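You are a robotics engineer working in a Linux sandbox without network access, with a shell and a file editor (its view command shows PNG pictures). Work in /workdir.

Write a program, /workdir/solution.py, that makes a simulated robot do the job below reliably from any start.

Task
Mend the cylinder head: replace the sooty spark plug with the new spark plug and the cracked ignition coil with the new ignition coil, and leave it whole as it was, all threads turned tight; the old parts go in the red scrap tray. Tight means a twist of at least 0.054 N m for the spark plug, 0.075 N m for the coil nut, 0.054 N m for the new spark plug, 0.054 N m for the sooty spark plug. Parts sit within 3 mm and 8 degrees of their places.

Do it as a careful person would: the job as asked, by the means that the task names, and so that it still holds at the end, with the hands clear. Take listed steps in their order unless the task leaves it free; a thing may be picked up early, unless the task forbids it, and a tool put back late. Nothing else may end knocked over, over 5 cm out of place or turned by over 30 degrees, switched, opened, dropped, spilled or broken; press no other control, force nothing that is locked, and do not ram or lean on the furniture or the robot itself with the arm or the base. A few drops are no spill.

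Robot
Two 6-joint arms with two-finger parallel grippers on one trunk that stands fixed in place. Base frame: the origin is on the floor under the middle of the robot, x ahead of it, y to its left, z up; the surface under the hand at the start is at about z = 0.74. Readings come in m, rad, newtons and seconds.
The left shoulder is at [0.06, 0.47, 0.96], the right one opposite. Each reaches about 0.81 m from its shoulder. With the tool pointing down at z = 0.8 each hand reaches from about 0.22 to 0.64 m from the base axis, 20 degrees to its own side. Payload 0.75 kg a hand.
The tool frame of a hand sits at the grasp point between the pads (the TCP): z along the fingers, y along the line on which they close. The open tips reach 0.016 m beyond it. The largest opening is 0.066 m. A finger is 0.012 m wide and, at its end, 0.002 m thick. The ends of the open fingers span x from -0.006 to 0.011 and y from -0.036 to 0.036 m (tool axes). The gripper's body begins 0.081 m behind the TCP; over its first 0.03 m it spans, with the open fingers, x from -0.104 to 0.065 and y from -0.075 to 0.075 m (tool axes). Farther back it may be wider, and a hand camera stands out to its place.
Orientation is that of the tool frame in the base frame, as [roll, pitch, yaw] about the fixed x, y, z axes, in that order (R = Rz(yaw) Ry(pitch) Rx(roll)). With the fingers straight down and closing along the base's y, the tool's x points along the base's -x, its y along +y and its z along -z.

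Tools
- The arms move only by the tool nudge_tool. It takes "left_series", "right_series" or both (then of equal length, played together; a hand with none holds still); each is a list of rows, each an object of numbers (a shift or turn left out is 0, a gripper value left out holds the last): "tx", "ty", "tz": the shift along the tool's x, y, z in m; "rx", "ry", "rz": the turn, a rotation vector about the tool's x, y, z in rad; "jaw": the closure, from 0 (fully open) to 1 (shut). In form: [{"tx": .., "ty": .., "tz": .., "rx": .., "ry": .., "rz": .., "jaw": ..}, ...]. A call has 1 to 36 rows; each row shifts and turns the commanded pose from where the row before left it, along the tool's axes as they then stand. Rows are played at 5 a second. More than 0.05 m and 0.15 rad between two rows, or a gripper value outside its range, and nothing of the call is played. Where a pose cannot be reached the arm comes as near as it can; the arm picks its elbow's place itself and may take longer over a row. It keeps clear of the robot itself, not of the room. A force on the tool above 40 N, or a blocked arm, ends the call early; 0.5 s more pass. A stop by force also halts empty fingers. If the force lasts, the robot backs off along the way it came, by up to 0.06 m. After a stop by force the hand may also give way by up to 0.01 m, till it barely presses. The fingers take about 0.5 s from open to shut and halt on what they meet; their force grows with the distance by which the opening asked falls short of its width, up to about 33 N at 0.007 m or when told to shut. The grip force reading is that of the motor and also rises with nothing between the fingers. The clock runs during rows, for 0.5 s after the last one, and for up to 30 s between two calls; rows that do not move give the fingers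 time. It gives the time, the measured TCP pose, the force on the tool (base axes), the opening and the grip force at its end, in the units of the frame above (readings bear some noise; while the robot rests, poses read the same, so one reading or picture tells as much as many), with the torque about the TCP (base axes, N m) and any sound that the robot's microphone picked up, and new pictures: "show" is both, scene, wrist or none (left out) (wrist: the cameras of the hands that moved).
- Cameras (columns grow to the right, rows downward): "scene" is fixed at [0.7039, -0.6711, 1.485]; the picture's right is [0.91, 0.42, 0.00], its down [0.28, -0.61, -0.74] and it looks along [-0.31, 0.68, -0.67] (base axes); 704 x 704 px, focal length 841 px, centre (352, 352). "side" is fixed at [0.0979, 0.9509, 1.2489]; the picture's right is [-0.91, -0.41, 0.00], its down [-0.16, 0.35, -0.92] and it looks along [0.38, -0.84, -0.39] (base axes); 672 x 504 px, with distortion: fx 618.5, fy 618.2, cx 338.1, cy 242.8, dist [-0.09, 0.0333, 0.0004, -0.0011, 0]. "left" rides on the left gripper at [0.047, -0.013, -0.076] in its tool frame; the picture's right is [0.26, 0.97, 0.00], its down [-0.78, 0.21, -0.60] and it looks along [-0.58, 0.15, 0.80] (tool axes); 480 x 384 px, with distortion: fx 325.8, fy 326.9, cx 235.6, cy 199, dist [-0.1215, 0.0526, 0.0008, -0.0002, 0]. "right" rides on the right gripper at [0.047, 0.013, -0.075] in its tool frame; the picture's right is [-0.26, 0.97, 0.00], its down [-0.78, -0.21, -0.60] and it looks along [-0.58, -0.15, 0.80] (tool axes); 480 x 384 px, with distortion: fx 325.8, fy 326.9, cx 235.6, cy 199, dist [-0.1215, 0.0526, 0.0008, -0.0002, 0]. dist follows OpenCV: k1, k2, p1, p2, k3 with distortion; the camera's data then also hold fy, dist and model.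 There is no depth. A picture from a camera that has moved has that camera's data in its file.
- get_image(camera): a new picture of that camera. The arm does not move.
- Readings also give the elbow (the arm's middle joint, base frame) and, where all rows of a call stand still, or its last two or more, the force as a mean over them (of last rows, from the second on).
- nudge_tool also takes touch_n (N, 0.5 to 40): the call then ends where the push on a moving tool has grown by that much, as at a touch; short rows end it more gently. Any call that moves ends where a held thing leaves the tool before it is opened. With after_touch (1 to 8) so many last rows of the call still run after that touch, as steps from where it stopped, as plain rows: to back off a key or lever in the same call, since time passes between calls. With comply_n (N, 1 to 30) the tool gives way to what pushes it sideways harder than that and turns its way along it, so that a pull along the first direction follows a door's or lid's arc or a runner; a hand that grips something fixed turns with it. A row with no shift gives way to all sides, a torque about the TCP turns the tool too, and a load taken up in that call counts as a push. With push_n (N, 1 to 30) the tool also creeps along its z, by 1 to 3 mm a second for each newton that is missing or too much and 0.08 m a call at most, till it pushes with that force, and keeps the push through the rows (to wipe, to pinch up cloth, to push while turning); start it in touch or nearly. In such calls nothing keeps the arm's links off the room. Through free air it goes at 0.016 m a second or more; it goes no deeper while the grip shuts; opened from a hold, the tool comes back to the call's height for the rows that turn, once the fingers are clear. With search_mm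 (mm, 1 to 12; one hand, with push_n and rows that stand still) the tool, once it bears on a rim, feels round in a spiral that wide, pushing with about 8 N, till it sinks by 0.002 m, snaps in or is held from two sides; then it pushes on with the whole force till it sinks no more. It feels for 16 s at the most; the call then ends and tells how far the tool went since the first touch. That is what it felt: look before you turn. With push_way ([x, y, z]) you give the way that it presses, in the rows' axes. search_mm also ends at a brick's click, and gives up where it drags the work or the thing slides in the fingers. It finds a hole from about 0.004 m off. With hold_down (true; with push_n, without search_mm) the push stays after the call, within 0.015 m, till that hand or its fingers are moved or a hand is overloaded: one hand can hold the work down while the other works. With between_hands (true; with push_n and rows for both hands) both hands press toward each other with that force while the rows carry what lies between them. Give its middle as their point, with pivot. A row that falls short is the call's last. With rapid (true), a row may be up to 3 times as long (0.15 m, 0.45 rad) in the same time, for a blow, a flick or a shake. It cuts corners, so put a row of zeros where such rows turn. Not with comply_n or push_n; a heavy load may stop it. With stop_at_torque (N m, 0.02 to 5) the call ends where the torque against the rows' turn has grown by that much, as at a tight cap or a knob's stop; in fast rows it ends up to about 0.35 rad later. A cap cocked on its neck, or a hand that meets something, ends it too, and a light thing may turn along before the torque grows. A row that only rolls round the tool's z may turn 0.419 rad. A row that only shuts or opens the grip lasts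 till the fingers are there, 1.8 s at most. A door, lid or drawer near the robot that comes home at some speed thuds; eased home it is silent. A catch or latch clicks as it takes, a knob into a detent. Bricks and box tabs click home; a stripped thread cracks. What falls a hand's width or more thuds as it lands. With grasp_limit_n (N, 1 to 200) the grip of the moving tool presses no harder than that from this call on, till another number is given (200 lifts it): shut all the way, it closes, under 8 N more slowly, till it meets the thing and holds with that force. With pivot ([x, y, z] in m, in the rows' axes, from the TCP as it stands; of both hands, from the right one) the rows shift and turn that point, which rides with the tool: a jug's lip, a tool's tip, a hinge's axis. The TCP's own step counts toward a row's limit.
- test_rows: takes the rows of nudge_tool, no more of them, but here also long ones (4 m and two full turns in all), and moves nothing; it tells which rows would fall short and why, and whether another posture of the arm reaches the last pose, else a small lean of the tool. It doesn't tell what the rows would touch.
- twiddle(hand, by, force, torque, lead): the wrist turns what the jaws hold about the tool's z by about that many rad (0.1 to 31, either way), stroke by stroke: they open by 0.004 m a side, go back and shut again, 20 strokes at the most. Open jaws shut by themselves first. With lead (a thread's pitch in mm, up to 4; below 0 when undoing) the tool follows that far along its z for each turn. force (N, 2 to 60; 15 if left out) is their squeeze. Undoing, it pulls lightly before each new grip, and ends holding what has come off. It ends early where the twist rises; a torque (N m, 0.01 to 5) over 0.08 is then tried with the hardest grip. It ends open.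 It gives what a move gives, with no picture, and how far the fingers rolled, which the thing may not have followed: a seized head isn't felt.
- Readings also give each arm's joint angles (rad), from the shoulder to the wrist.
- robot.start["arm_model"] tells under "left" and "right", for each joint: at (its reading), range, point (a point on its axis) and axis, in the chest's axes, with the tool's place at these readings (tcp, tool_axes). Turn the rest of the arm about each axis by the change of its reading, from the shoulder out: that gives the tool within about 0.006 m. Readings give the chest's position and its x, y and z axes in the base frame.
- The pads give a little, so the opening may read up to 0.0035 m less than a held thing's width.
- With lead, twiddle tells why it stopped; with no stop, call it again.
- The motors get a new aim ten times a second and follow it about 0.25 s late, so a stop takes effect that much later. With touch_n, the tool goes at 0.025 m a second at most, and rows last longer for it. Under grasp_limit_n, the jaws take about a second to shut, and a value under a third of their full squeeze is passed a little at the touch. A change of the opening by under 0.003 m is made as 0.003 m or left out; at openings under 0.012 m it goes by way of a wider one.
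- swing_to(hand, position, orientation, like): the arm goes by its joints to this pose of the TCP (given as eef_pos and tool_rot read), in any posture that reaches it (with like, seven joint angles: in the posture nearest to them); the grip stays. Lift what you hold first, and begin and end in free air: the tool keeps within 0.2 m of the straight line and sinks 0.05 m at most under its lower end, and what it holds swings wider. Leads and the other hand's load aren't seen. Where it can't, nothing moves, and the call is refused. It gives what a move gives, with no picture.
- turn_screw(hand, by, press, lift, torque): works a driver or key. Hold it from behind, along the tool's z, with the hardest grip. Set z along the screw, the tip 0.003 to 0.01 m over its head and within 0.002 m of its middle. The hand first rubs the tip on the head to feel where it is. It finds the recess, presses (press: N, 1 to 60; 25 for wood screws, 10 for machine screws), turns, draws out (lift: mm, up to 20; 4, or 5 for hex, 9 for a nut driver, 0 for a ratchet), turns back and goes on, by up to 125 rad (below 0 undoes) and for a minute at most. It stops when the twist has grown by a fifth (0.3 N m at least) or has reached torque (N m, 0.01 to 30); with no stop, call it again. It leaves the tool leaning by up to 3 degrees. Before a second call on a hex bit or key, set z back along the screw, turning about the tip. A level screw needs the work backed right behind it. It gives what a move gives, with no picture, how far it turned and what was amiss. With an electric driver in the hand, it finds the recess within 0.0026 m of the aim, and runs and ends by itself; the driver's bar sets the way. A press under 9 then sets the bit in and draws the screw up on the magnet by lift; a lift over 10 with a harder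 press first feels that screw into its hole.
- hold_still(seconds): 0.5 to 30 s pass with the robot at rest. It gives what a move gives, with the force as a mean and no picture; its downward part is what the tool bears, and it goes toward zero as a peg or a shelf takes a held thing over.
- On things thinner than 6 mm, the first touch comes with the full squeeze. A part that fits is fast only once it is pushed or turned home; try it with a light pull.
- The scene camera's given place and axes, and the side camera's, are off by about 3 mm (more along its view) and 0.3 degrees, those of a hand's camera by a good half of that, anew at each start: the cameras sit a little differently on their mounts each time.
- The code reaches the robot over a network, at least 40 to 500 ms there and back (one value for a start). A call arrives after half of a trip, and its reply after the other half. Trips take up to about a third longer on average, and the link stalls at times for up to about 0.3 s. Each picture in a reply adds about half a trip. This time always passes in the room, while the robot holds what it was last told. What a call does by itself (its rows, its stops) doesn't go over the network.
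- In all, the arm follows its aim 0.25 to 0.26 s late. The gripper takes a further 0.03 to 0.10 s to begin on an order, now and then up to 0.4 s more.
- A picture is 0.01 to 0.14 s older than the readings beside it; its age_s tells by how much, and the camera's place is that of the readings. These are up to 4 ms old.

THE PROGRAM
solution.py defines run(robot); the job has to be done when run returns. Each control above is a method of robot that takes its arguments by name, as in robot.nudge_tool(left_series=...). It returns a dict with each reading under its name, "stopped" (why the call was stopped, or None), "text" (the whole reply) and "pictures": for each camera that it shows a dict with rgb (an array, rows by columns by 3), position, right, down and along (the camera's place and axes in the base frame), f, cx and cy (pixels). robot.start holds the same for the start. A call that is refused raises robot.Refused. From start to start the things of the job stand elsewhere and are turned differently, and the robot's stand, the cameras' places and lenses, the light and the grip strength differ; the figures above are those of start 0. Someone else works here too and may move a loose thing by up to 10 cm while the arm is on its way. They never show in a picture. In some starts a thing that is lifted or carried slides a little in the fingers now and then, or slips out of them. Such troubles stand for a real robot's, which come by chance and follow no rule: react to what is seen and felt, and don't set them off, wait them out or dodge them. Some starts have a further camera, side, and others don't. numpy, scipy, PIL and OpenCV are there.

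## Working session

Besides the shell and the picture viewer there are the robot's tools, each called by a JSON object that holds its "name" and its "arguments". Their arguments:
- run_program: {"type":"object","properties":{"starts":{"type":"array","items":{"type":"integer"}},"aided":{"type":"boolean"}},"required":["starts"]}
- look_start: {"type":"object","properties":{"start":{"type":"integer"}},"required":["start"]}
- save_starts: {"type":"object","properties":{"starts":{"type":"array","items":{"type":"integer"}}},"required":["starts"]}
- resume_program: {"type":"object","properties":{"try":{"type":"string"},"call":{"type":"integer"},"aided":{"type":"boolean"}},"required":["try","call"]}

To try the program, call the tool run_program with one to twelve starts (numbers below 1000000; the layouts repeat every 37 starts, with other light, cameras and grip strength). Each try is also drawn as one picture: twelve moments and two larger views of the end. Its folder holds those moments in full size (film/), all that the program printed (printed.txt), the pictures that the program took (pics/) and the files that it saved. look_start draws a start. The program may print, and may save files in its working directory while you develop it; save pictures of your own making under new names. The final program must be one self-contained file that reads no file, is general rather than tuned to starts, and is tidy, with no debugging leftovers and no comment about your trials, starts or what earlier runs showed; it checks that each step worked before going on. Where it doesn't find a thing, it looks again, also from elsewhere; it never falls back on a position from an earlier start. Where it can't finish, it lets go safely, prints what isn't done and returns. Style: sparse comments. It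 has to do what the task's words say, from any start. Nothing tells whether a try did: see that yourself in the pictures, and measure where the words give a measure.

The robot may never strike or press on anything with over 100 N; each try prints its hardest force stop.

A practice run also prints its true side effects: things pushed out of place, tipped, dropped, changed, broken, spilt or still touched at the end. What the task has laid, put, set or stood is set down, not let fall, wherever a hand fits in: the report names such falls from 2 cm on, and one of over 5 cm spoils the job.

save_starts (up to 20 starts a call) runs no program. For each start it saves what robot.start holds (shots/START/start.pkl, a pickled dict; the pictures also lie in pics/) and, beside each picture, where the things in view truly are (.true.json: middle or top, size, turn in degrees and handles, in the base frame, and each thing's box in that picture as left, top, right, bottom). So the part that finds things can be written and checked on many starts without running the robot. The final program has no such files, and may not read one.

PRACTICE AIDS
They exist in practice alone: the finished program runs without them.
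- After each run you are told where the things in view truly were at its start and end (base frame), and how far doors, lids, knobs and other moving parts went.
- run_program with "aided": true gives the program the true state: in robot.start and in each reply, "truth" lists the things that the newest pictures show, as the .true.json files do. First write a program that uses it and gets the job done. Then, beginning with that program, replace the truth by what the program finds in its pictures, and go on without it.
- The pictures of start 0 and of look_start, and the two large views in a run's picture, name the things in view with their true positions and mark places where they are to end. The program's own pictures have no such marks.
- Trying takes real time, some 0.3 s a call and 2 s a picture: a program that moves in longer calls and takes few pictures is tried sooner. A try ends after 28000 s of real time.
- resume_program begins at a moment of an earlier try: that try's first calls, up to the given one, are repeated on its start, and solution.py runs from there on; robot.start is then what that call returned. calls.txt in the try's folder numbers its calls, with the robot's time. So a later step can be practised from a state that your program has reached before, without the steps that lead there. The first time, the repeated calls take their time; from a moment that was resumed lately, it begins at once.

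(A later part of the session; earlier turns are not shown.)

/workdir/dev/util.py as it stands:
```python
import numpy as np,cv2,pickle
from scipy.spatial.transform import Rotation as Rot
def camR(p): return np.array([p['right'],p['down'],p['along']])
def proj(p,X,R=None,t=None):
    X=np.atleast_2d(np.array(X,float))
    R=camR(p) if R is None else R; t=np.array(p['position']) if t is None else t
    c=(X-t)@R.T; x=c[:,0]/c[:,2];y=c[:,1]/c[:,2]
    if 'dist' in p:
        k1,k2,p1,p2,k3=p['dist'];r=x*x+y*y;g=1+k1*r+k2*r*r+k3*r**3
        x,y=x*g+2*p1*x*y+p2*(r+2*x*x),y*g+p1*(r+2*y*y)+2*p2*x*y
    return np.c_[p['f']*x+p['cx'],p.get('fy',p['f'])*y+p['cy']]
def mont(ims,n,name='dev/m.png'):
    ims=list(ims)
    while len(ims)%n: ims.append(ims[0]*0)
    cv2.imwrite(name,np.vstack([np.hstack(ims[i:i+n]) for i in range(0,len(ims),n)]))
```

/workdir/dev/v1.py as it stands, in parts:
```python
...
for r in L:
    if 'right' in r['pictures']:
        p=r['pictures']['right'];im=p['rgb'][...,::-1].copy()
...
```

View /workdir/dev/m.png

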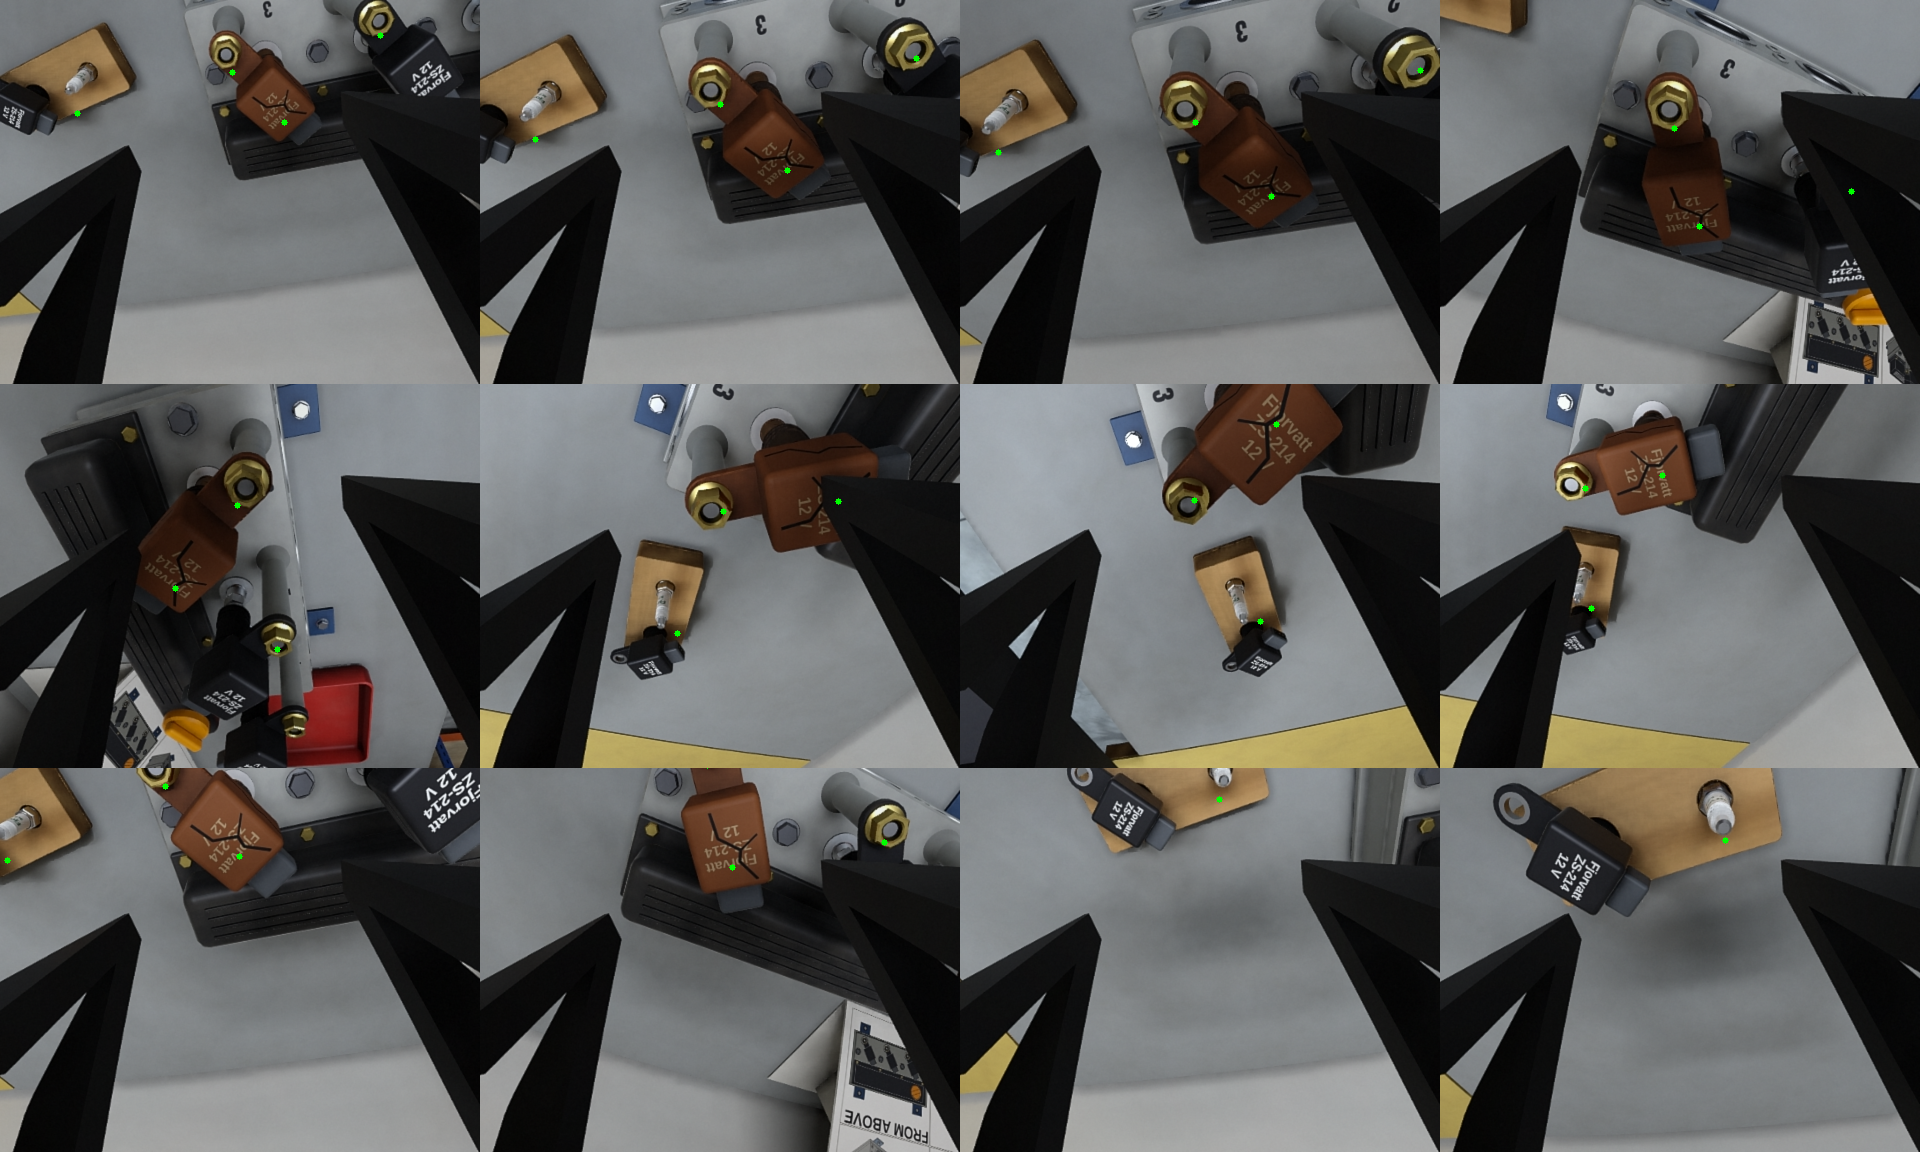

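```bash
cd /workdir; cat > dev/ex.py <<'E'
import numpy as np, pickle
from scipy.spatial.transform import Rotation as Rot
D=np.diag([-1.,1,-1])
def E(rx=0,ry=0,rz=0): return Rot.from_euler('zxy',[rz,rx,ry],degrees=True).as_matrix()@D
def pose(r,h='right'):
    return np.array(r[h+'_eef_pos']),Rot.from_euler('xyz',r[h+'_tool_rot']).as_matrix()
class Ex:
    def __init__(s,robot,h='right'):
        s.robot=robot;s.r=robot.start;s.h=h;s.p,s.R=pose(s.r,h);s.log=[dict(s.r,cmd=(s.p,s.R),tag='start')]
    def nudge(s,rows,tag='',**k):
        r=s.robot.nudge_tool(**{s.h+'_series':rows},**k); s.r=r
        for w in rows:
            s.p=s.p+s.R@[w.get(a,0) for a in('tx','ty','tz')]
            s.R=s.R@Rot.from_rotvec([w.get(a,0) for a in('rx','ry','rz')]).as_matrix()
        s.log.append(dict(r,cmd=(s.p,s.R),tag=tag))
        if r['stopped']: print('STOP',tag,r['stopped'])
        return r
    def go(s,p,R,still=0,jaw=None,step=0.03,**k):
        rv=Rot.from_matrix(s.R.T@R).as_rotvec(); d=np.array(p)-s.p
        n=int(max(1,np.ceil(np.linalg.norm(d)/step),np.ceil(np.linalg.norm(rv)/0.12)))
        rows=[];Rc=s.R
        for i in range(n):
            t=Rc.T@d/n
            rows.append(dict(tx=t[0],ty=t[1],tz=t[2],rx=rv[0]/n,ry=rv[1]/n,rz=rv[2]/n))
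            Rc=Rc@Rot.from_rotvec(rv/n).as_matrix()
        if jaw is not None: rows[0]['jaw']=jaw
        return s.nudge(rows+[{}]*still,**k)
    def save(s): pickle.dump(s.log,open('log.pkl','wb'))
E
cat > solution.py <<'E'
import sys; sys.path.insert(0,'/workdir/dev')
from ex import *
def run(robot):
    T={t['name']:np.array(t['centre']) for t in robot.start['truth'] if 'centre' in t}
    P=T['sooty spark plug']*[1,1,0]; B=(T['new spark plug']+T['new ignition coil'])/2*[1,1,0]
    l=Ex(robot,'left'); l.go((0.25,0.42,1.08),E(0,0,-30))
    e=Ex(robot)
    rng=np.random.default_rng(1)
    e.go(P+(0,0,1.05),E(),still=2,show='wrist',tag='head')
    for j in (0,0.2,0.4,0.5,0.6,0.7,0.8,0.9,1.0,0):
        e.nudge([{'jaw':j}]+[{}]*3,show='wrist',tag='jaw')
    for dx,dy,z,rx,ry,rz in [(0,0.08,1.08,0,10,0),(0,0.16,1.05,0,15,20),(0.03,0.08,1.0,0,20,0),(0,0,1.0,0,20,0),(0,0,0.95,0,20,0),(-0.03,0,0.95,0,10,0),(-0.03,0.04,0.95,0,15,20),
        (-0.08,0.04,0.97,0,0,0),(-0.12,0.04,0.95,0,-10,0),(-0.12,0.0,0.91,0,-10,0),(-0.10,0.0,0.88,0,-15,0),(-0.10,-0.03,0.88,0,-10,30),(-0.06,-0.06,0.93,0,0,45),(-0.03,-0.09,0.93,0,0,80),(-0.02,-0.09,0.88,15,0,80),(0,-0.09,0.87,20,0,100),(0.02,-0.06,0.95,0,0,110),
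        (0,-0.01,0.96,-20,0,90),(0,0,0.96,0,0,60),(0,0,0.94,0,0,35),(0,0.04,0.98,0,0,-30),(0,0.06,0.98,0,0,-60),(0,0.06,1.02,15,0,-90),(0,0,0.96,0,0,-30)]:
        if dy<-0.05 and z<0.95 or dx<-0.05 and e.p[0]>P[0]-0.05: e.go(np.r_[(P+(dx,dy,0))[:2],max(z,e.p[2])],E(rx,ry,rz))
        if z>e.p[2]: e.go(np.r_[e.p[:2],z],e.R)
        e.go(P+(dx,dy,z),E(rx,ry,rz),still=2,show='wrist',tag='head')
    e.go(B+(0,0,0.97),E(),still=2,show='wrist',tag='block')
    for dx,dy,z,rx,ry,rz in [(0,0,0.92,0,20,0),(0,0,0.87,0,20,0),(-0.03,0,0.86,0,0,0),(0,0.03,0.85,0,0,0),(0,-0.03,0.85,0,0,30),(-0.06,0,0.85,0,-10,0),(-0.07,0.02,0.81,0,-15,0),(-0.07,-0.04,0.81,0,-15,30),(-0.04,-0.08,0.85,0,0,60),(0,-0.1,0.85,10,0,90),(0,-0.03,0.87,0,0,90),(0,0,0.88,0,0,20),(0,0,0.88,0,0,-45),(0,0.04,0.9,0,0,-80)]:
        e.go(B+(dx,dy,z),E(rx,ry,rz),still=2,show='wrist',tag='block')
    e.go(B+(0,0,0.97),E())
    e.go(P+(0,0,0.97),E(),still=2,tag='fr')
    p0=e.p.copy()
    for i in range(60):
        e.go(p0+rng.normal(size=3)*[0.004,0.004,0.006],E(*rng.normal(size=3)*1.0),still=1,tag='fr',**({'show':'wrist'} if i<24 else {}))
    e.save()
E
```

```text
(no output)
```

{"name": "run_program", "arguments": {"starts": [24], "aided": true}}

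```text
start 24: the program ran to its end; ended at 229 s after 124 calls; force stops 0; side effects: none; picture: runs/004_start24/film.png
truly, at the start (base frame, m): cylinder head middle [0.455, -0.005, 0.814], turned -90.0 degrees; spark plug middle [0.433, 0.077, 0.834], turned -90.0 degrees; ignition coil middle [0.428, 0.074, 0.871], turned -90.0 degrees; coil nut middle [0.402, 0.055, 0.886], turned -90.0 degrees; spark plug middle [0.433, -0.005, 0.834], turned -90.0 degrees; ignition coil middle [0.428, -0.008, 0.871], turned -90.0 degrees; coil nut middle [0.402, -0.027, 0.886], turned -90.0 degrees; new spark plug middle [0.42, -0.242, 0.781], turned -62.0 degrees; new ignition coil middle [0.447, -0.303, 0.778], turned -62.0 degrees; coil nut middle [0.402, -0.109, 0.886], turned -90.0 degrees; sooty spark plug middle [0.433, -0.087, 0.834], turned -90.0 degrees; cracked ignition coil middle [0.428, -0.09, 0.871], turned -90.0 degrees; red scrap tray top [0.39, 0.275, 0.744], turned -90.0 degrees; red scrap tray middle [0.39, 0.275, 0.755], turned -90.0 degrees; spares block middle [0.437, -0.274, 0.754], turned -62.0 degrees; leaflet middle [0.662, 0.243, 0.873], turned -81.0 degrees
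truly, at the end (base frame, m): cylinder head middle [0.455, -0.005, 0.814], turned -90.0 degrees; spark plug middle [0.433, 0.077, 0.834], turned -90.0 degrees; ignition coil middle [0.428, 0.074, 0.871], turned -90.0 degrees; coil nut middle [0.402, 0.055, 0.886], turned -90.0 degrees; spark plug middle [0.433, -0.005, 0.834], turned -90.0 degrees; ignition coil middle [0.428, -0.008, 0.871], turned -90.0 degrees; coil nut middle [0.402, -0.027, 0.886], turned -90.0 degrees; new spark plug middle [0.42, -0.242, 0.781], turned -62.0 degrees; new ignition coil middle [0.447, -0.303, 0.778], turned -62.0 degrees; coil nut middle [0.402, -0.109, 0.886], turned -90.0 degrees; sooty spark plug middle [0.433, -0.087, 0.834], turned -90.0 degrees; cracked ignition coil middle [0.428, -0.09, 0.871], turned -90.0 degrees; red scrap tray top [0.39, 0.275, 0.744], turned -90.0 degrees; spares block middle [0.437, -0.274, 0.754], turned -62.0 degrees; red scrap tray middle [0.39, 0.275, 0.755], turned -90.0 degrees
```

```bash
cd /workdir; cat > dev/v2.py <<'E'
from util import *
L=pickle.load(open('runs/004_start24/log.pkl','rb'))
ims=[]
for i,r in enumerate(L):
    if 'right' in r['pictures'] and r['tag']=='head':
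        im=cv2.resize(r['pictures']['right']['rgb'][...,::-1],(360,288),interpolation=cv2.INTER_AREA)
        cv2.putText(im,str(i),(5,280),0,0.7,(0,255,0),2)
        ims.append(im)
mont(ims,5)
print([ (i,r['tag']) for i,r in enumerate(L) if 'right' in r['pictures'] and r['tag'] in('jaw','block')])
E
python3 dev/v2.py
```

```text
[(2, 'jaw'), (3, 'jaw'), (4, 'jaw'), (5, 'jaw'), (6, 'jaw'), (7, 'jaw'), (8, 'jaw'), (9, 'jaw'), (10, 'jaw'), (11, 'jaw'), (47, 'block'), (48, 'block'), (49, 'block'), (50, 'block'), (51, 'block'), (52, 'block'), (53, 'block'), (54, 'block'), (55, 'block'), (56, 'block'), (57, 'block'), (58, 'block'), (59, 'block'), (60, 'block'), (61, 'block')]
```

View /workdir/dev/m.png

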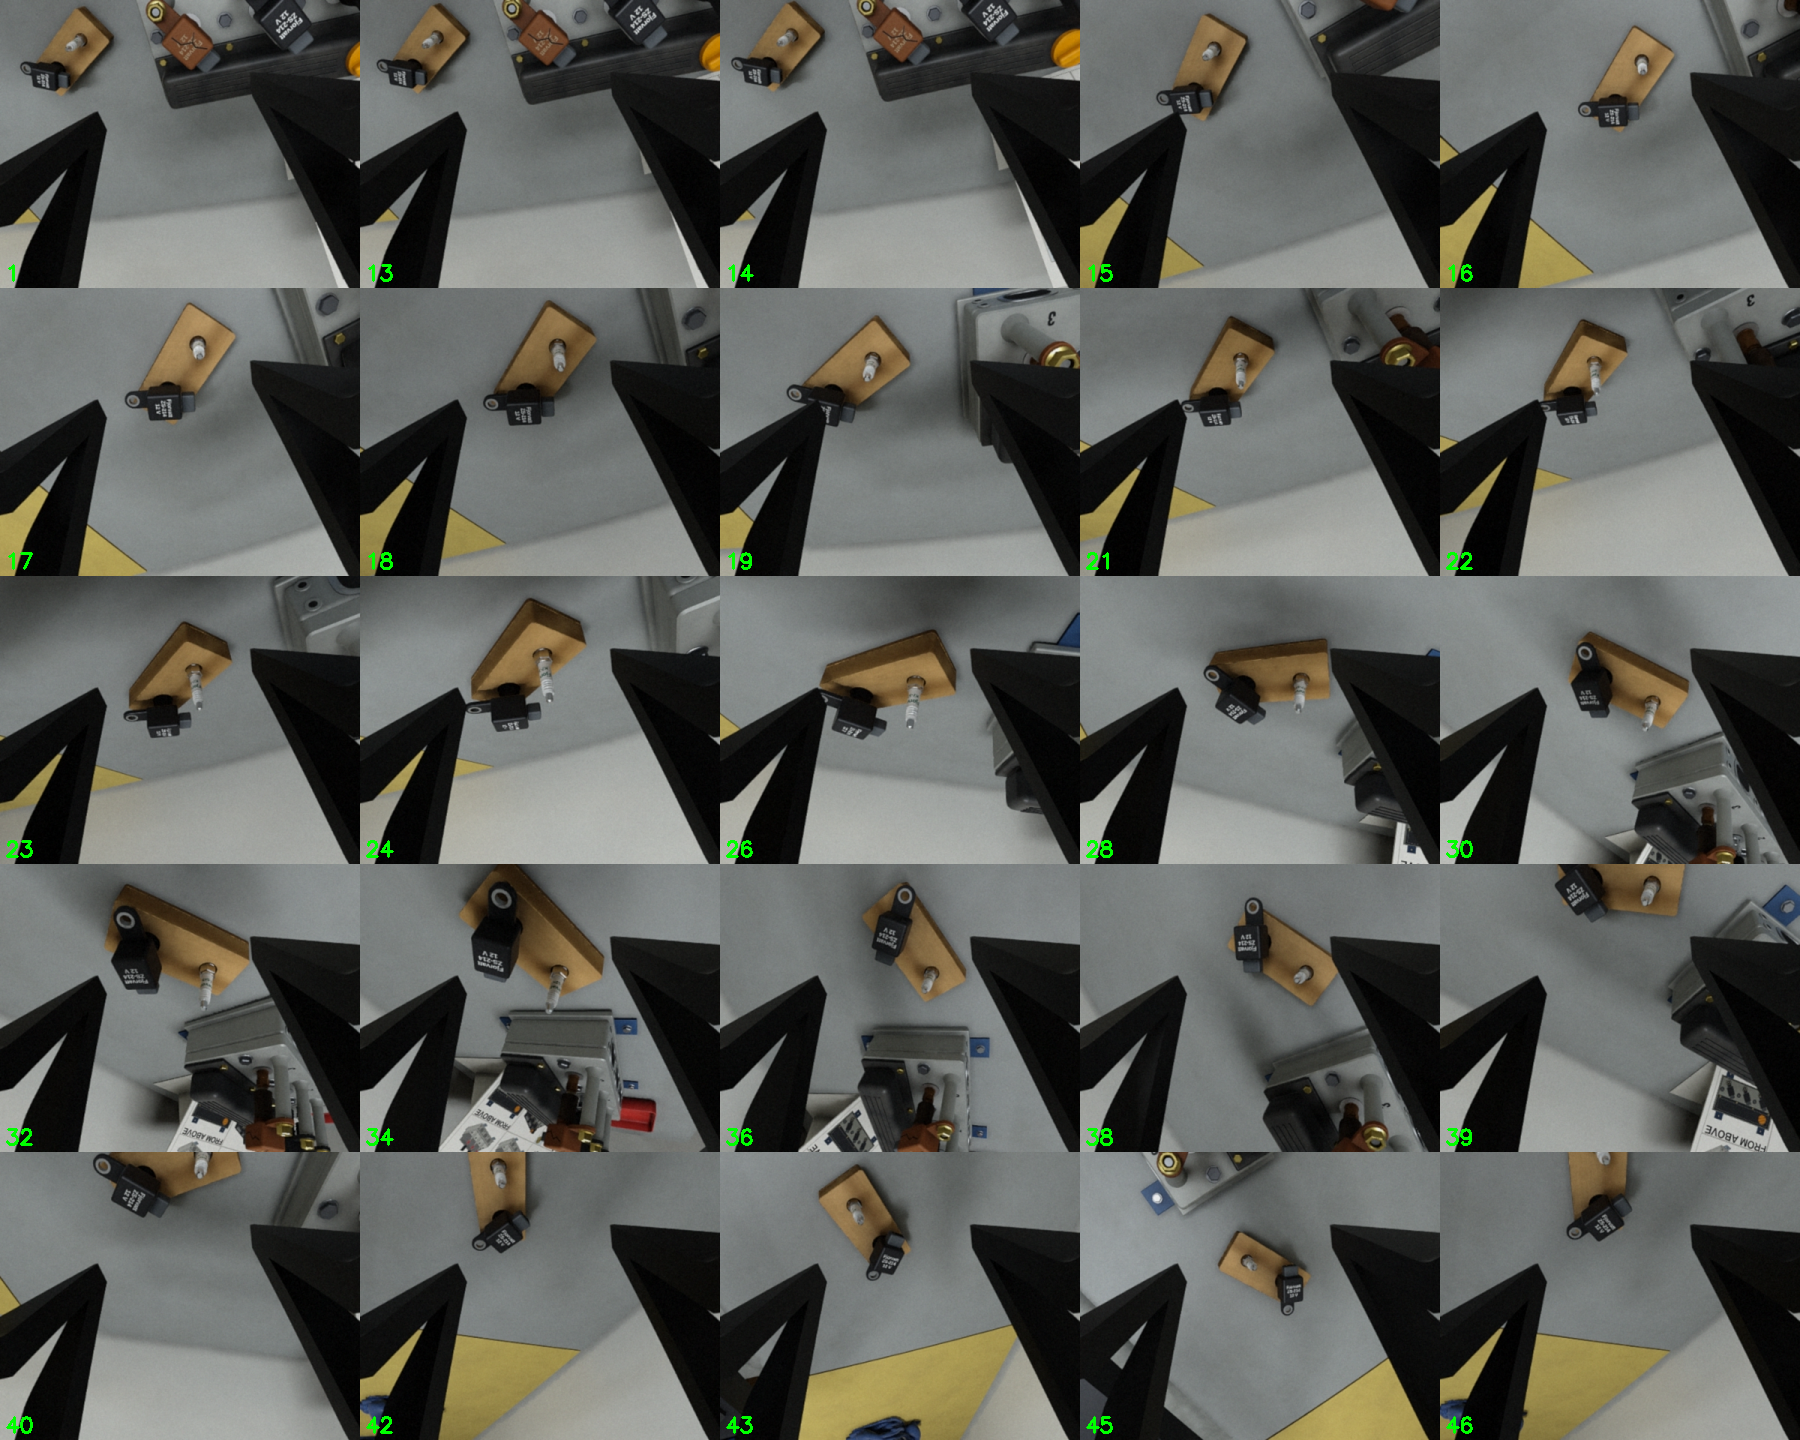

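```bash
cd /workdir; cat > dev/v3.py <<'E'
from util import *
from ex import pose
L=pickle.load(open('runs/004_start24/log.pkl','rb'))
for i in (0,1,12,13,14,15,16,17,47,62,63):
    r=L[i];p,R=pose(r);print(i,r['cmd'][0].round(3),p,Rot.from_matrix(R@r['cmd'][1].T).as_rotvec().round(3),r['left_eef_pos'],r['right_joint angles'])
print(L[12]['text'][:400]); print(L[12]['text'][-300:])
E
python3 dev/v3.py
```

```text
0 [ 0.262 -0.121  1.098] [ 0.2618 -0.1214  1.0976] [0. 0. 0.] [0.3323, 0.1204, 1.0525] [1.045, 0.173, 0.0, 1.223, 0.002, 1.761, 1.04]
1 [ 0.433 -0.087  1.05 ] [ 0.4282 -0.0886  1.0492] [-0.002  0.007 -0.004] [0.2496, 0.4203, 1.079] [0.801, 0.819, 0.0, 0.312, 0.003, 2.016, 0.806]
12 [ 0.433 -0.087  1.08 ] [ 0.4289 -0.0882  1.0486] [-0.004  0.005 -0.006] [0.2482, 0.4205, 1.0785] [0.801, 0.836, 0.0, 0.283, 0.003, 2.03, 0.806]
13 [ 0.433 -0.007  1.08 ] [ 0.429 -0.088  1.05 ] [ 0.    -0.171 -0.005] [0.2481, 0.4205, 1.0785] [0.801, 0.838, 0.0, 0.272, 0.003, 2.035, 0.806]
14 [0.433 0.073 1.05 ] [ 0.4287 -0.0874  1.0455] [-0.057 -0.245 -0.347] [0.2481, 0.4205, 1.0785] [0.801, 0.881, 0.0, 0.202, 0.007, 2.073, 0.805]
15 [ 0.463 -0.007  1.   ] [ 0.4414 -0.176   1.0004] [-0.055 -0.239 -0.337] [0.2481, 0.4205, 1.0785] [0.625, 0.499, 0.0, 1.059, 0.079, 1.655, 0.97]
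16 [ 0.433 -0.087  1.   ] [ 0.3846 -0.2392  0.9967] [-0.051 -0.242 -0.34 ] [0.248, 0.4205, 1.0785] [0.579, 0.192, 0.0, 1.539, 0.079, 1.48, 0.913]
17 [ 0.433 -0.087  0.95 ] [ 0.3973 -0.2445  0.9574] [-0.033 -0.262 -0.343] [0.248, 0.4206, 1.0785] [0.552, 0.229, 0.0, 1.62, 0.079, 1.34, 0.874]
47 [ 0.433 -0.272  0.97 ] [ 0.3319 -0.4165  0.9707] [-0.03  -0.248 -0.342] [0.2476, 0.4207, 1.0789] [0.293, -0.356, 0.0, 2.258, -0.159, 1.038, 0.703]
62 [ 0.434 -0.272  0.97 ] [ 0.3271 -0.4178  0.9655] [-0.038 -0.237 -0.344] [0.2476, 0.4207, 1.0789] [0.295, -0.36, 0.0, 2.278, -0.162, 1.035, 0.71]
63 [ 0.433 -0.087  0.97 ] [ 0.3895 -0.2462  0.9717] [-0.034 -0.25  -0.338] [0.2476, 0.4207, 1.079] [0.702, 0.08, 0.0, 1.792, -0.232, 1.145, 1.124]
time_s: 28.3
left_eef_pos: [0.2482, 0.4205, 1.0785]
left_tool_rot: [-3.133, 0.002, 2.62]
left_wrist_force: [0.3, 0.5, 0.6]
left_ft_torque: [-0.03, -0.02, 0.07]
left_finger_gap: 0.0659
left_gripper_force: 0.1
left_joint angles: [0.248, -0.543, 0.0, 2.011, 0.009, 1.674, -0.274]
left_elbow: [-0.0411, 0.4949, 1.2481]
right_eef_pos: [0.4289, -0.0882, 1.0486]
right_tool_rot: [-3.138, -0.005, 3.136]
righ
1, 1.1169]
right hand out of reach, approached as far as the arm can: row 1 (row 1: the arm is stretched; short by 0.027 m and 0.0 rad)
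right joints allow a turn about the tool's z of: [2.094, -3.84]
chest position: [-0.0, 0.0003, 0.96]
chest axes: [[1.0, 0.0, 0.0], [0.0, 1.0, 0.0], [0.0, 0.0, 1.0]]
```

```bash
cd /workdir; cat >> dev/ex.py <<'E'
class Kin:
    def __init__(s,start,h='right'):
        m=start['arm_model'][h]; k=[i for i,r in enumerate(m['range']) if r[1]>r[0]]; s.k=k
        c=np.array(start['chest position']);A=np.array(start['chest axes']).T
        s.at=np.array(m['at'])[k]; s.pt=np.array(m['point'])[k]@A.T+c; s.ax=np.array(m['axis'])[k]@A.T
        s.ax/=np.linalg.norm(s.ax,axis=1)[:,None]
        s.lim=np.array(m['range'])[k]; s.tcp=A@m['tcp']+c; s.R0=Rot.from_matrix(A@np.array(m['tool_axes']).T).as_matrix(); s.h=h
    def q(s,r): return np.array(r[s.h+'_joint angles'])[s.k]
    def fk(s,q):
        R=np.eye(3);t=np.zeros(3);ax=[];pt=[]
        for Ri,a,p in zip(Rot.from_rotvec(s.ax*(q-s.at)[:,None]).as_matrix(),s.ax,s.pt):
            ax.append(R@a);pt.append(R@p+t)
            t=t+R@(p-Ri@p);R=R@Ri
        p=R@s.tcp+t;ax=np.array(ax);s.pts=np.array(pt)
        return p,R@s.R0,np.vstack([np.cross(ax,p-s.pts).T,ax.T])
    def ik(s,p,R,q):
        q=np.array(q,float)
        for _ in range(80):
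            a,B,J=s.fk(q);e=np.r_[p-a,0.2*Rot.from_matrix(R@B.T).as_rotvec()]
            if np.abs(e).max()<1e-6: return q
            J=J*np.array([1,1,1,.2,.2,.2])[:,None]
            d=np.linalg.solve(J.T@J+1e-5*np.eye(6),J.T@e)
            q=np.clip(q+d*min(1,0.3/np.abs(d).max()),s.lim[:,0],s.lim[:,1])
        return None
E
cat > dev/v3.py <<'E'
from util import *
from ex import *
L=pickle.load(open('runs/004_start24/log.pkl','rb'))
K=Kin(L[0])
np.set_printoptions(precision=1,suppress=True,linewidth=160)
er=[]
for r in L:
    p,R=pose(r);a,B,J=K.fk(K.q(r));er.append(np.r_[(a-p)*1e3,Rot.from_matrix(R@B.T).as_rotvec()*1e3])
print('fk err',np.mean(er,0),np.std(er,0))
F=[r for r in L if r['tag']=='fr']
R0=Rot.from_matrix([pose(r)[1]@r['cmd'][1].T for r in F]).mean().as_matrix()
t0=np.mean([pose(r)[0]-R0@r['cmd'][0] for r in F],0)
qc=np.array([K.ik(R0@r['cmd'][0]+t0,R0@r['cmd'][1],K.q(r)) for r in F]);q=np.array([K.q(r) for r in F])
import numpy as np
im=np.full((600,1500,3),255,np.uint8)
for j in range(6):
    ox=250+500*(j%3);oy=150+300*(j//3)
    cv2.line(im,(ox-230,oy),(ox+230,oy),(200,200,200));cv2.line(im,(ox,oy-140),(ox,oy+140),(200,200,200))
    for k in (-10,10): cv2.line(im,(ox-230,oy+k*8),(ox+230,oy+k*8),(230,230,255))
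    for i in range(1,len(F)):
        x=(qc[i,j]-q[i-1,j])*1e3;y=(qc[i,j]-q[i,j])*1e3
        cv2.circle(im,(int(ox+x*3),int(oy-y*8)),3,(0,0,0),-1)
cv2.imwrite('dev/m.png',im)
tau=np.array([K.fk(K.q(r))[2].T@np.r_[r['right_wrist_force'],r['right_ft_torque']] for r in F])
for j in range(6):
    e=qc[:,j]-q[:,j];c=np.polyfit(e,tau[:,j],1);print(j,c,np.std(tau[:,j]-np.polyval(c,e)),np.std(tau[:,j]))
print(q[0]*1000)
E
python3 dev/v3.py
```

```text
fk err [ 0.2  0.2  0.1 -0.1  0.4  0.1] [0.3 0.2 0.3 1.  1.1 1. ]
0 [-10.5  -0. ] 0.2759143405372043 0.2781202897639719
1 [3.6 0.1] 0.34761856069766156 0.3493589660238142
2 [-92.4   0.1] 0.42326915444106256 0.8997944343307106
3 [-1.5  0. ] 0.13576680334368646 0.13588168635719086
4 [33.1 -0. ] 0.4355880237130708 0.46506599106445434
5 [0.5 0. ] 0.021267733508013788 0.021383594989512617
[ 702.   80. 1792. -232. 1145. 1124.]
```

View /workdir/dev/m.png

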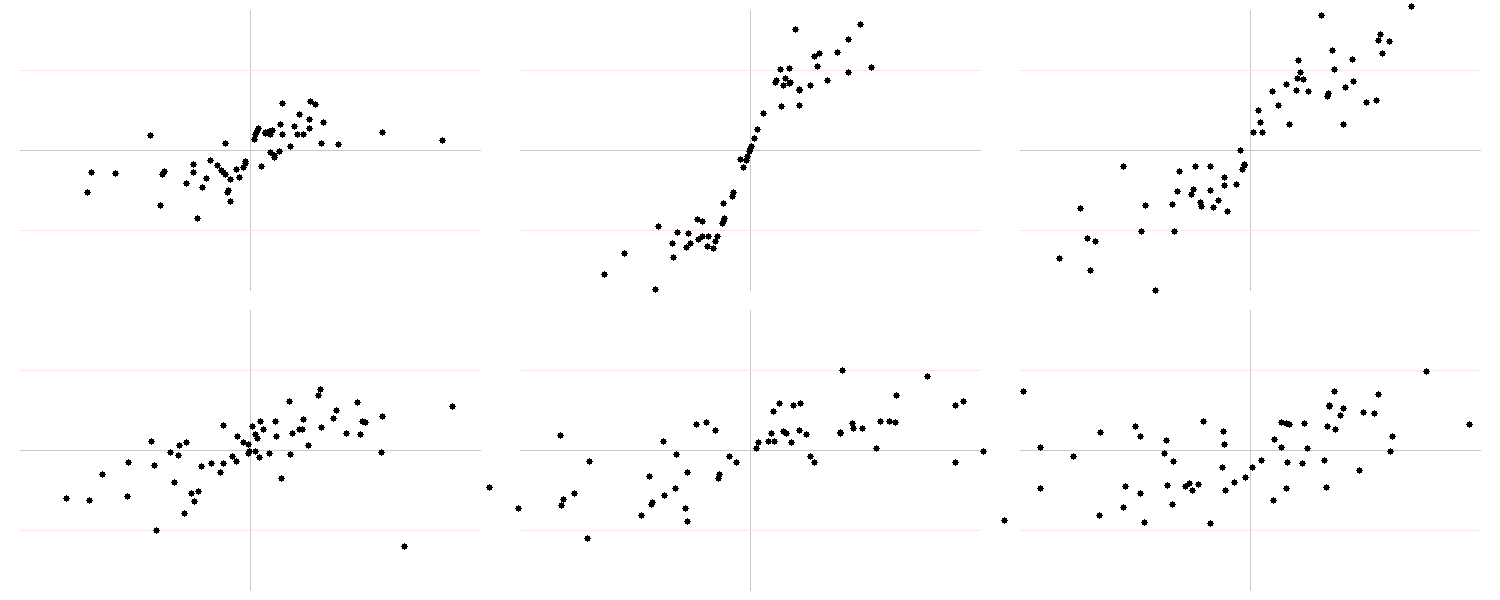

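```bash
cd /workdir; cat > solution.py <<'E'
import sys; sys.path.insert(0,'/workdir/dev')
from ex import *
def run(robot):
    T={t['name']:np.array(t['centre']) for t in robot.start['truth'] if 'centre' in t}
    P=T['sooty spark plug']*[1,1,0]; B=(T['new spark plug']+T['new ignition coil'])/2*[1,1,0]
    l=Ex(robot,'left'); l.go((0.25,0.42,1.08),E(0,0,-30))
    e=Ex(robot);K=Kin(robot.start)
    def go(p,R,**k):
        q=K.ik(np.array(p),R,K.q(e.r))
        if q is None or q[2]<0.35: print('skip',p); return
        r=e.go(p,R,**k)
        if 'out of reach' in r['text']: print('reach',p); e.p,e.R=pose(r)
    for dx,dy,z,rx,ry,rz in [(-0.06,0.06,1.07,0,0,0),(-0.06,0.10,1.04,10,10,20),(-0.04,0.16,1.0,25,10,20),(-0.03,0.08,1.0,0,15,0),(-0.02,0,1.0,0,20,0),(0,0,0.95,0,20,0),(-0.03,0,0.95,0,10,0),(-0.03,0.04,0.95,0,15,20),
        (-0.08,0.04,0.97,0,0,0),(-0.10,0.08,0.97,0,-5,0),(-0.12,0.04,0.95,0,-10,0),(-0.12,0.0,0.92,0,0,0),(-0.10,0.0,0.90,0,-10,0),(-0.10,-0.03,0.89,0,-5,30),(-0.07,-0.07,0.90,0,0,45),(-0.03,-0.09,0.90,0,0,80),(-0.02,-0.09,0.87,5,0,80),(0,-0.09,0.87,10,0,100),(0.02,-0.06,0.95,0,0,110),
        (0,-0.01,0.96,-20,0,90),(-0.02,-0.02,0.96,0,0,60),(-0.03,-0.02,0.93,0,0,35),(0,0.04,0.98,0,0,-30),(0,0.06,0.98,0,0,-60),(0,0.06,1.02,15,0,-90),(0,0.03,0.96,0,0,-90),(-0.01,0.01,0.95,0,0,-60)]:
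        if z>e.p[2]+0.03: go(np.r_[e.p[:2],z],e.R)
        go(P+(dx,dy,z),E(rx,ry,rz),still=2,show='wrist',tag='head')
    go(B+(-0.04,0,0.97),E(),still=2,show='wrist',tag='block')
    for dx,dy,z,rx,ry,rz in [(0,0,0.92,0,20,0),(0,0,0.87,0,20,0),(-0.03,0,0.86,0,0,0),(0,0.03,0.85,0,0,0),(0,-0.03,0.85,0,0,30),(-0.05,0,0.85,0,-10,0),(-0.07,0.0,0.82,0,-5,0),(-0.06,-0.05,0.81,0,-10,30),(-0.04,-0.08,0.83,0,0,60),(0,-0.09,0.83,10,0,90),(0,-0.03,0.87,0,0,90),(0,0,0.88,0,0,20),(0,0,0.88,0,0,-45),(0,0.04,0.9,0,0,-80)]:
        go(B+(dx,dy,z),E(rx,ry,rz),still=2,show='wrist',tag='block')
    go(B+(0,0,0.97),E())
    go(P+(-0.03,-0.01,0.95),E(0,0,30),still=2,tag='fr')
    p0=e.p.copy();rng=np.random.default_rng(1)
    for i in range(24):
        e.go(p0+rng.normal(size=3)*[0.004,0.004,0.004],E(*(rng.normal(size=3)*1.0+[0,0,30])),still=2,tag='fr',show='wrist')
    go(P+(-0.06,-0.15,0.88),E(0,0,0),still=2,show='wrist',tag='jaw')
    for j in (0.3,0.5,0.6,0.7,0.8,0.9,1.0):
        e.nudge([{'jaw':j}]+[{}]*4,show='wrist',tag='jaw')
    e.save()
E
cat > dev/v2.py <<'E'
import sys
from util import *
L=pickle.load(open(sys.argv[1]+'/log.pkl','rb'))
ims=[];w=int(sys.argv[4]) if len(sys.argv)>4 else 300
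for i,r in enumerate(L):
    if 'right' in r['pictures'] and r['tag']==sys.argv[2]:
        im=cv2.resize(r['pictures']['right']['rgb'][...,::-1],(w,w*4//5),interpolation=cv2.INTER_AREA)
        cv2.putText(im,str(i),(5,w*4//5-8),0,0.7,(0,255,0),2)
        ims.append(im)
mont(ims,int(sys.argv[3]))
E
```

```text
(no output)
```

{"name": "run_program", "arguments": {"starts": [25], "aided": true}}

```text
start 25: the program ran to its end; ended at 183 s after 80 calls; force stops 0; side effects: none; picture: runs/005_start25/film.png
truly, at the start (base frame, m): cylinder head middle [0.405, -0.055, 0.814], turned -90.0 degrees; spark plug middle [0.383, 0.027, 0.834], turned -90.0 degrees; ignition coil middle [0.378, 0.024, 0.871], turned -90.0 degrees; coil nut middle [0.352, 0.005, 0.886], turned -90.0 degrees; spark plug middle [0.383, -0.055, 0.834], turned -90.0 degrees; ignition coil middle [0.378, -0.058, 0.871], turned -90.0 degrees; coil nut middle [0.352, -0.077, 0.886], turned -90.0 degrees; new spark plug middle [0.363, -0.315, 0.781], turned -57.0 degrees; new ignition coil middle [0.394, -0.374, 0.778], turned -57.0 degrees; coil nut middle [0.352, -0.159, 0.886], turned -90.0 degrees; sooty spark plug middle [0.383, -0.137, 0.834], turned -90.0 degrees; cracked ignition coil middle [0.378, -0.14, 0.871], turned -90.0 degrees; red scrap tray top [0.34, 0.225, 0.744], turned -90.0 degrees; red scrap tray middle [0.34, 0.225, 0.755], turned -90.0 degrees; spares block middle [0.382, -0.346, 0.754], turned -57.0 degrees
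truly, at the end (base frame, m): cylinder head middle [0.405, -0.055, 0.814], turned -90.0 degrees; spark plug middle [0.383, 0.027, 0.834], turned -90.0 degrees; ignition coil middle [0.378, 0.024, 0.871], turned -90.0 degrees; coil nut middle [0.352, 0.005, 0.886], turned -90.0 degrees; spark plug middle [0.383, -0.055, 0.834], turned -90.0 degrees; ignition coil middle [0.378, -0.058, 0.871], turned -90.0 degrees; coil nut middle [0.352, -0.077, 0.886], turned -90.0 degrees; new spark plug middle [0.363, -0.315, 0.781], turned -57.0 degrees; new ignition coil middle [0.394, -0.374, 0.778], turned -57.0 degrees; sooty spark plug middle [0.383, -0.137, 0.834], turned -90.0 degrees; cracked ignition coil middle [0.378, -0.14, 0.871], turned -90.0 degrees; red scrap tray top [0.34, 0.225, 0.744], turned -90.0 degrees; spares block middle [0.382, -0.346, 0.754], turned -57.0 degrees; red scrap tray middle [0.34, 0.225, 0.755], turned -90.0 degrees
```

```bash
cd /workdir; python3 dev/v2.py runs/005_start25 head 6 280
```

```text
(no output)
```

View /workdir/dev/m.png

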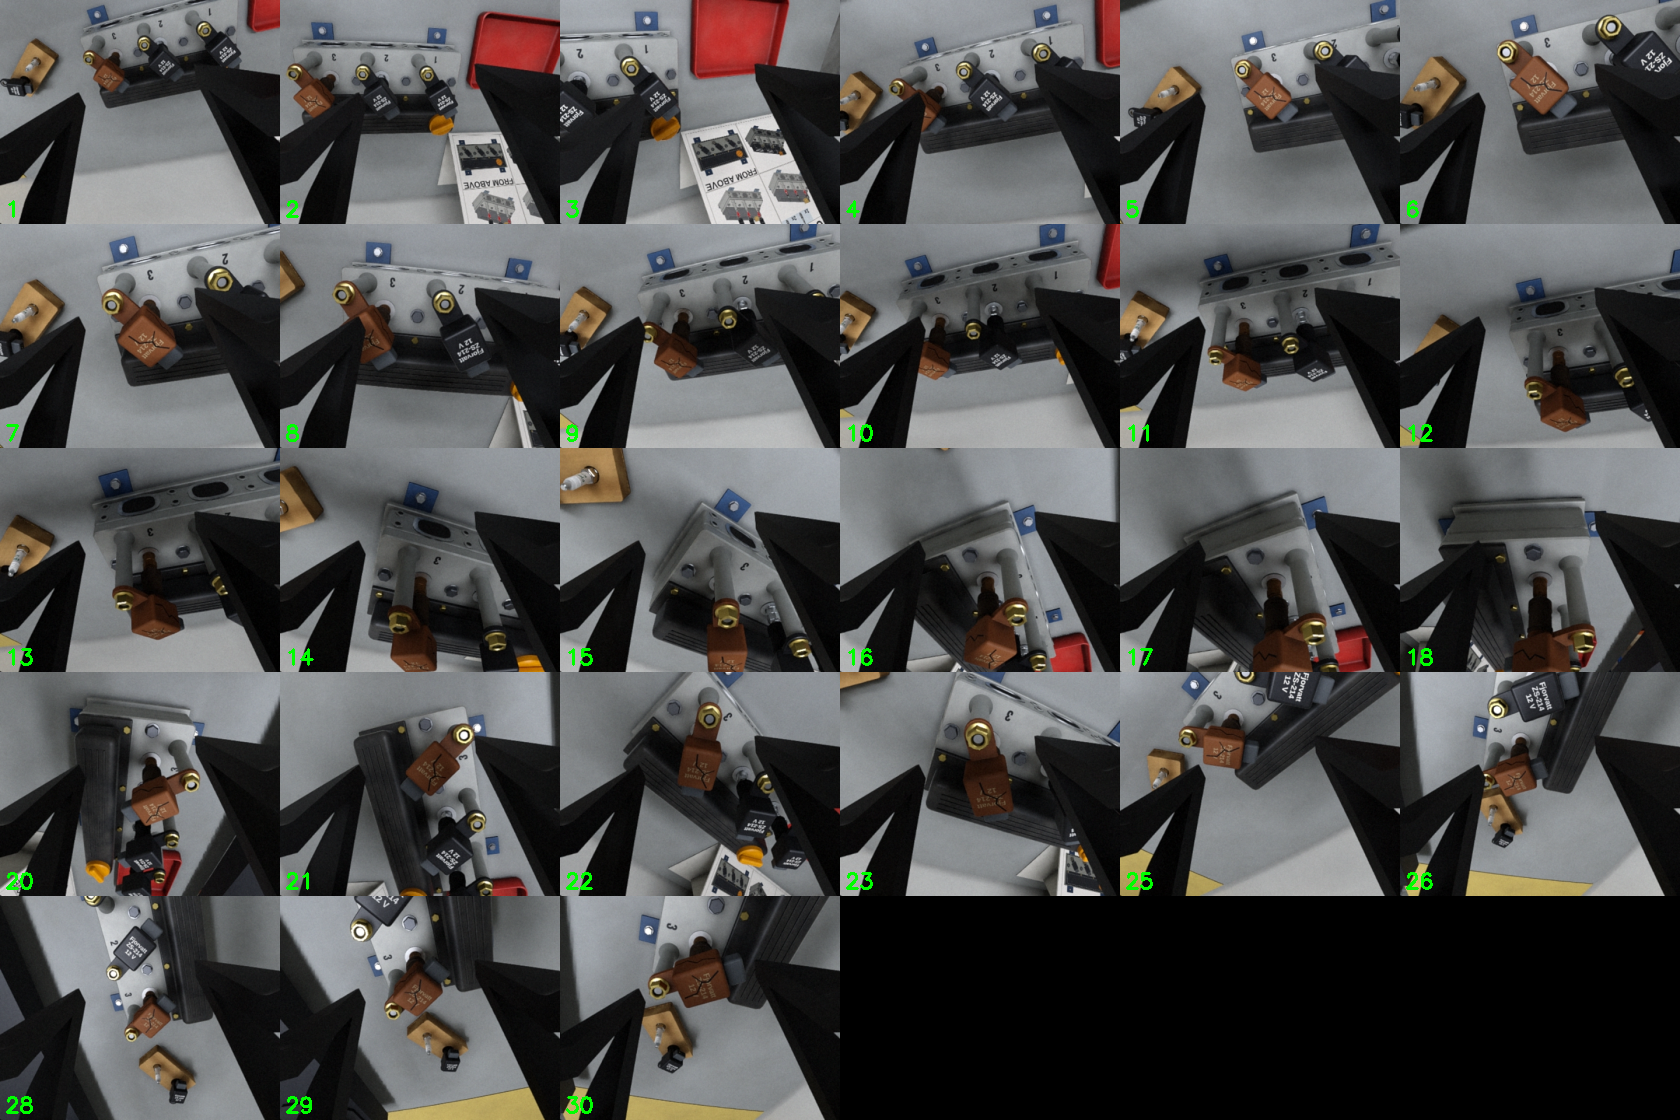

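```bash
cd /workdir
cat > dev/sfm.py <<'E'
from util import *
from scipy.optimize import least_squares
from scipy.sparse import lil_matrix
L=pickle.load(open('runs/005_start25/log.pkl','rb'))
idx=[i for i,r in enumerate(L) if 'right' in r['pictures'] and r['tag']=='head']
P=[L[i]['pictures']['right'] for i in idx]
def norm(p,u):
    Km=np.array([[p['f'],0,p['cx']],[0,p['fy'],p['cy']],[0,0,1]])
    return cv2.undistortPoints(u.reshape(-1,1,2).astype(float),Km,np.array(p['dist'])).reshape(-1,2)
sift=cv2.SIFT_create(contrastThreshold=0.02)
F=[]
for p in P:
    g=cv2.resize(cv2.cvtColor(p['rgb'],cv2.COLOR_RGB2GRAY),None,fx=2,fy=2,interpolation=cv2.INTER_CUBIC)
    k,d=sift.detectAndCompute(g,None);u=(np.array([a.pt for a in k])+0.5)/2-0.5-0.125
    F.append((u,d,norm(p,u)))
def ray(p,n): d=np.c_[n,np.ones(len(n))]@camR(p);return d/np.linalg.norm(d,axis=1)[:,None]
obs=[];X=[]
for a in range(len(P)):
  for b in range(a):
    m=[x for x,y in cv2.BFMatcher().knnMatch(F[a][1],F[b][1],k=2) if x.distance<0.7*y.distance]
    for x in m:
        i,j=x.queryIdx,x.trainIdx
        if np.linalg.norm(F[a][0][i]-F[b][0][j])<3: continue
        da=ray(P[a],F[a][2][i:i+1])[0];db=ray(P[b],F[b][2][j:j+1])[0]
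        if da@db>np.cos(0.12): continue
        t=np.linalg.lstsq(np.c_[da,-db],P[b]['position']-P[a]['position'],rcond=None)[0]
        A=P[a]['position']+t[0]*da;B=P[b]['position']+t[1]*db
        if np.linalg.norm(A-B)>0.012 or min(t)<0.05 or not 0.72<A[2]<0.93: continue
        obs+= [(a,len(X),*F[a][2][i]),(b,len(X),*F[b][2][j])];X.append((A+B)/2)
obs=np.array(obs);X=np.array(X);ci=obs[:,0].astype(int);pi=obs[:,1].astype(int);n=len(P)
print(len(X),np.bincount(ci))
R0=np.array([camR(p) for p in P]);T0=np.array([p['position'] for p in P])
def cams(x):
    c=x[:6*n].reshape(n,6);return R0@Rot.from_rotvec(-c[:,3:]).as_matrix(),T0+c[:,:3]
def res(x):
    R,T=cams(x);Y=x[6*n:].reshape(-1,3);c=np.einsum('nij,nj->ni',R[ci],Y[pi]-T[ci])
    return np.r_[((c[:,:2]/c[:,2:]-obs[:,2:])*326).ravel(),(x[:6*n].reshape(n,6)/np.array([.02]*3+[.15]*3)).ravel()]
S=lil_matrix((2*len(obs)+6*n,6*n+3*len(X)))
for k in range(len(obs)):
    S[2*k:2*k+2,6*ci[k]:6*ci[k]+6]=1;S[2*k:2*k+2,6*n+3*pi[k]:6*n+3*pi[k]+3]=1
for k in range(6*n):S[2*len(obs)+k,k]=1
x=np.r_[np.zeros(6*n),X.ravel()]
for fs in (3,0.7):
    o=least_squares(res,x,jac_sparsity=S,loss='cauchy',f_scale=fs,x_scale='jac',max_nfev=150);x=o.x
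print(np.median(abs(o.fun)))
R,T=cams(x)
pickle.dump(dict(idx=idx,R=R,T=T,X=x[6*n:].reshape(-1,3)),open('dev/sfm.pkl','wb'))
np.set_printoptions(precision=1,suppress=True);print(x[:6*n].reshape(n,6)[::3]*1e3)
E
python3 dev/sfm.py
cat > dev/v4.py <<'E'
from util import *
L=pickle.load(open('runs/005_start25/log.pkl','rb'))
ims=[]
for i,(x0,y0) in ((7,(130,0)),(18,(60,60))):
    im=L[i]['pictures']['right']['rgb'][y0:y0+300,x0:x0+300,::-1]
    im=(255*(cv2.resize(im,None,fx=3,fy=3,interpolation=cv2.INTER_CUBIC)/255.)**0.65).astype(np.uint8)
    ims.append(im)
mont(ims,2)
E
python3 dev/v4.py
```

```text
8224 [ 535  636  307  757  793 1165 1017  994  815  538  407  298  251  228
  247  159  134  125  390  944  782  562 1081  897  873  775  738]
0.6765439123713297
[[ 0. -0.  0. -0. -0. -0.]
 [ 0. -0.  0. -0. -0. -0.]
 [-0.  0. -0.  0.  0.  0.]
 [ 0.  0.  0.  0. -0.  0.]
 [-0.  0. -0.  0.  0.  0.]
 [-0. -0. -0. -0.  0.  0.]
 [-0. -0. -0. -0.  0.  0.]
 [-0.  0. -0.  0.  0.  0.]
 [ 0. -0.  0. -0. -0.  0.]]
```

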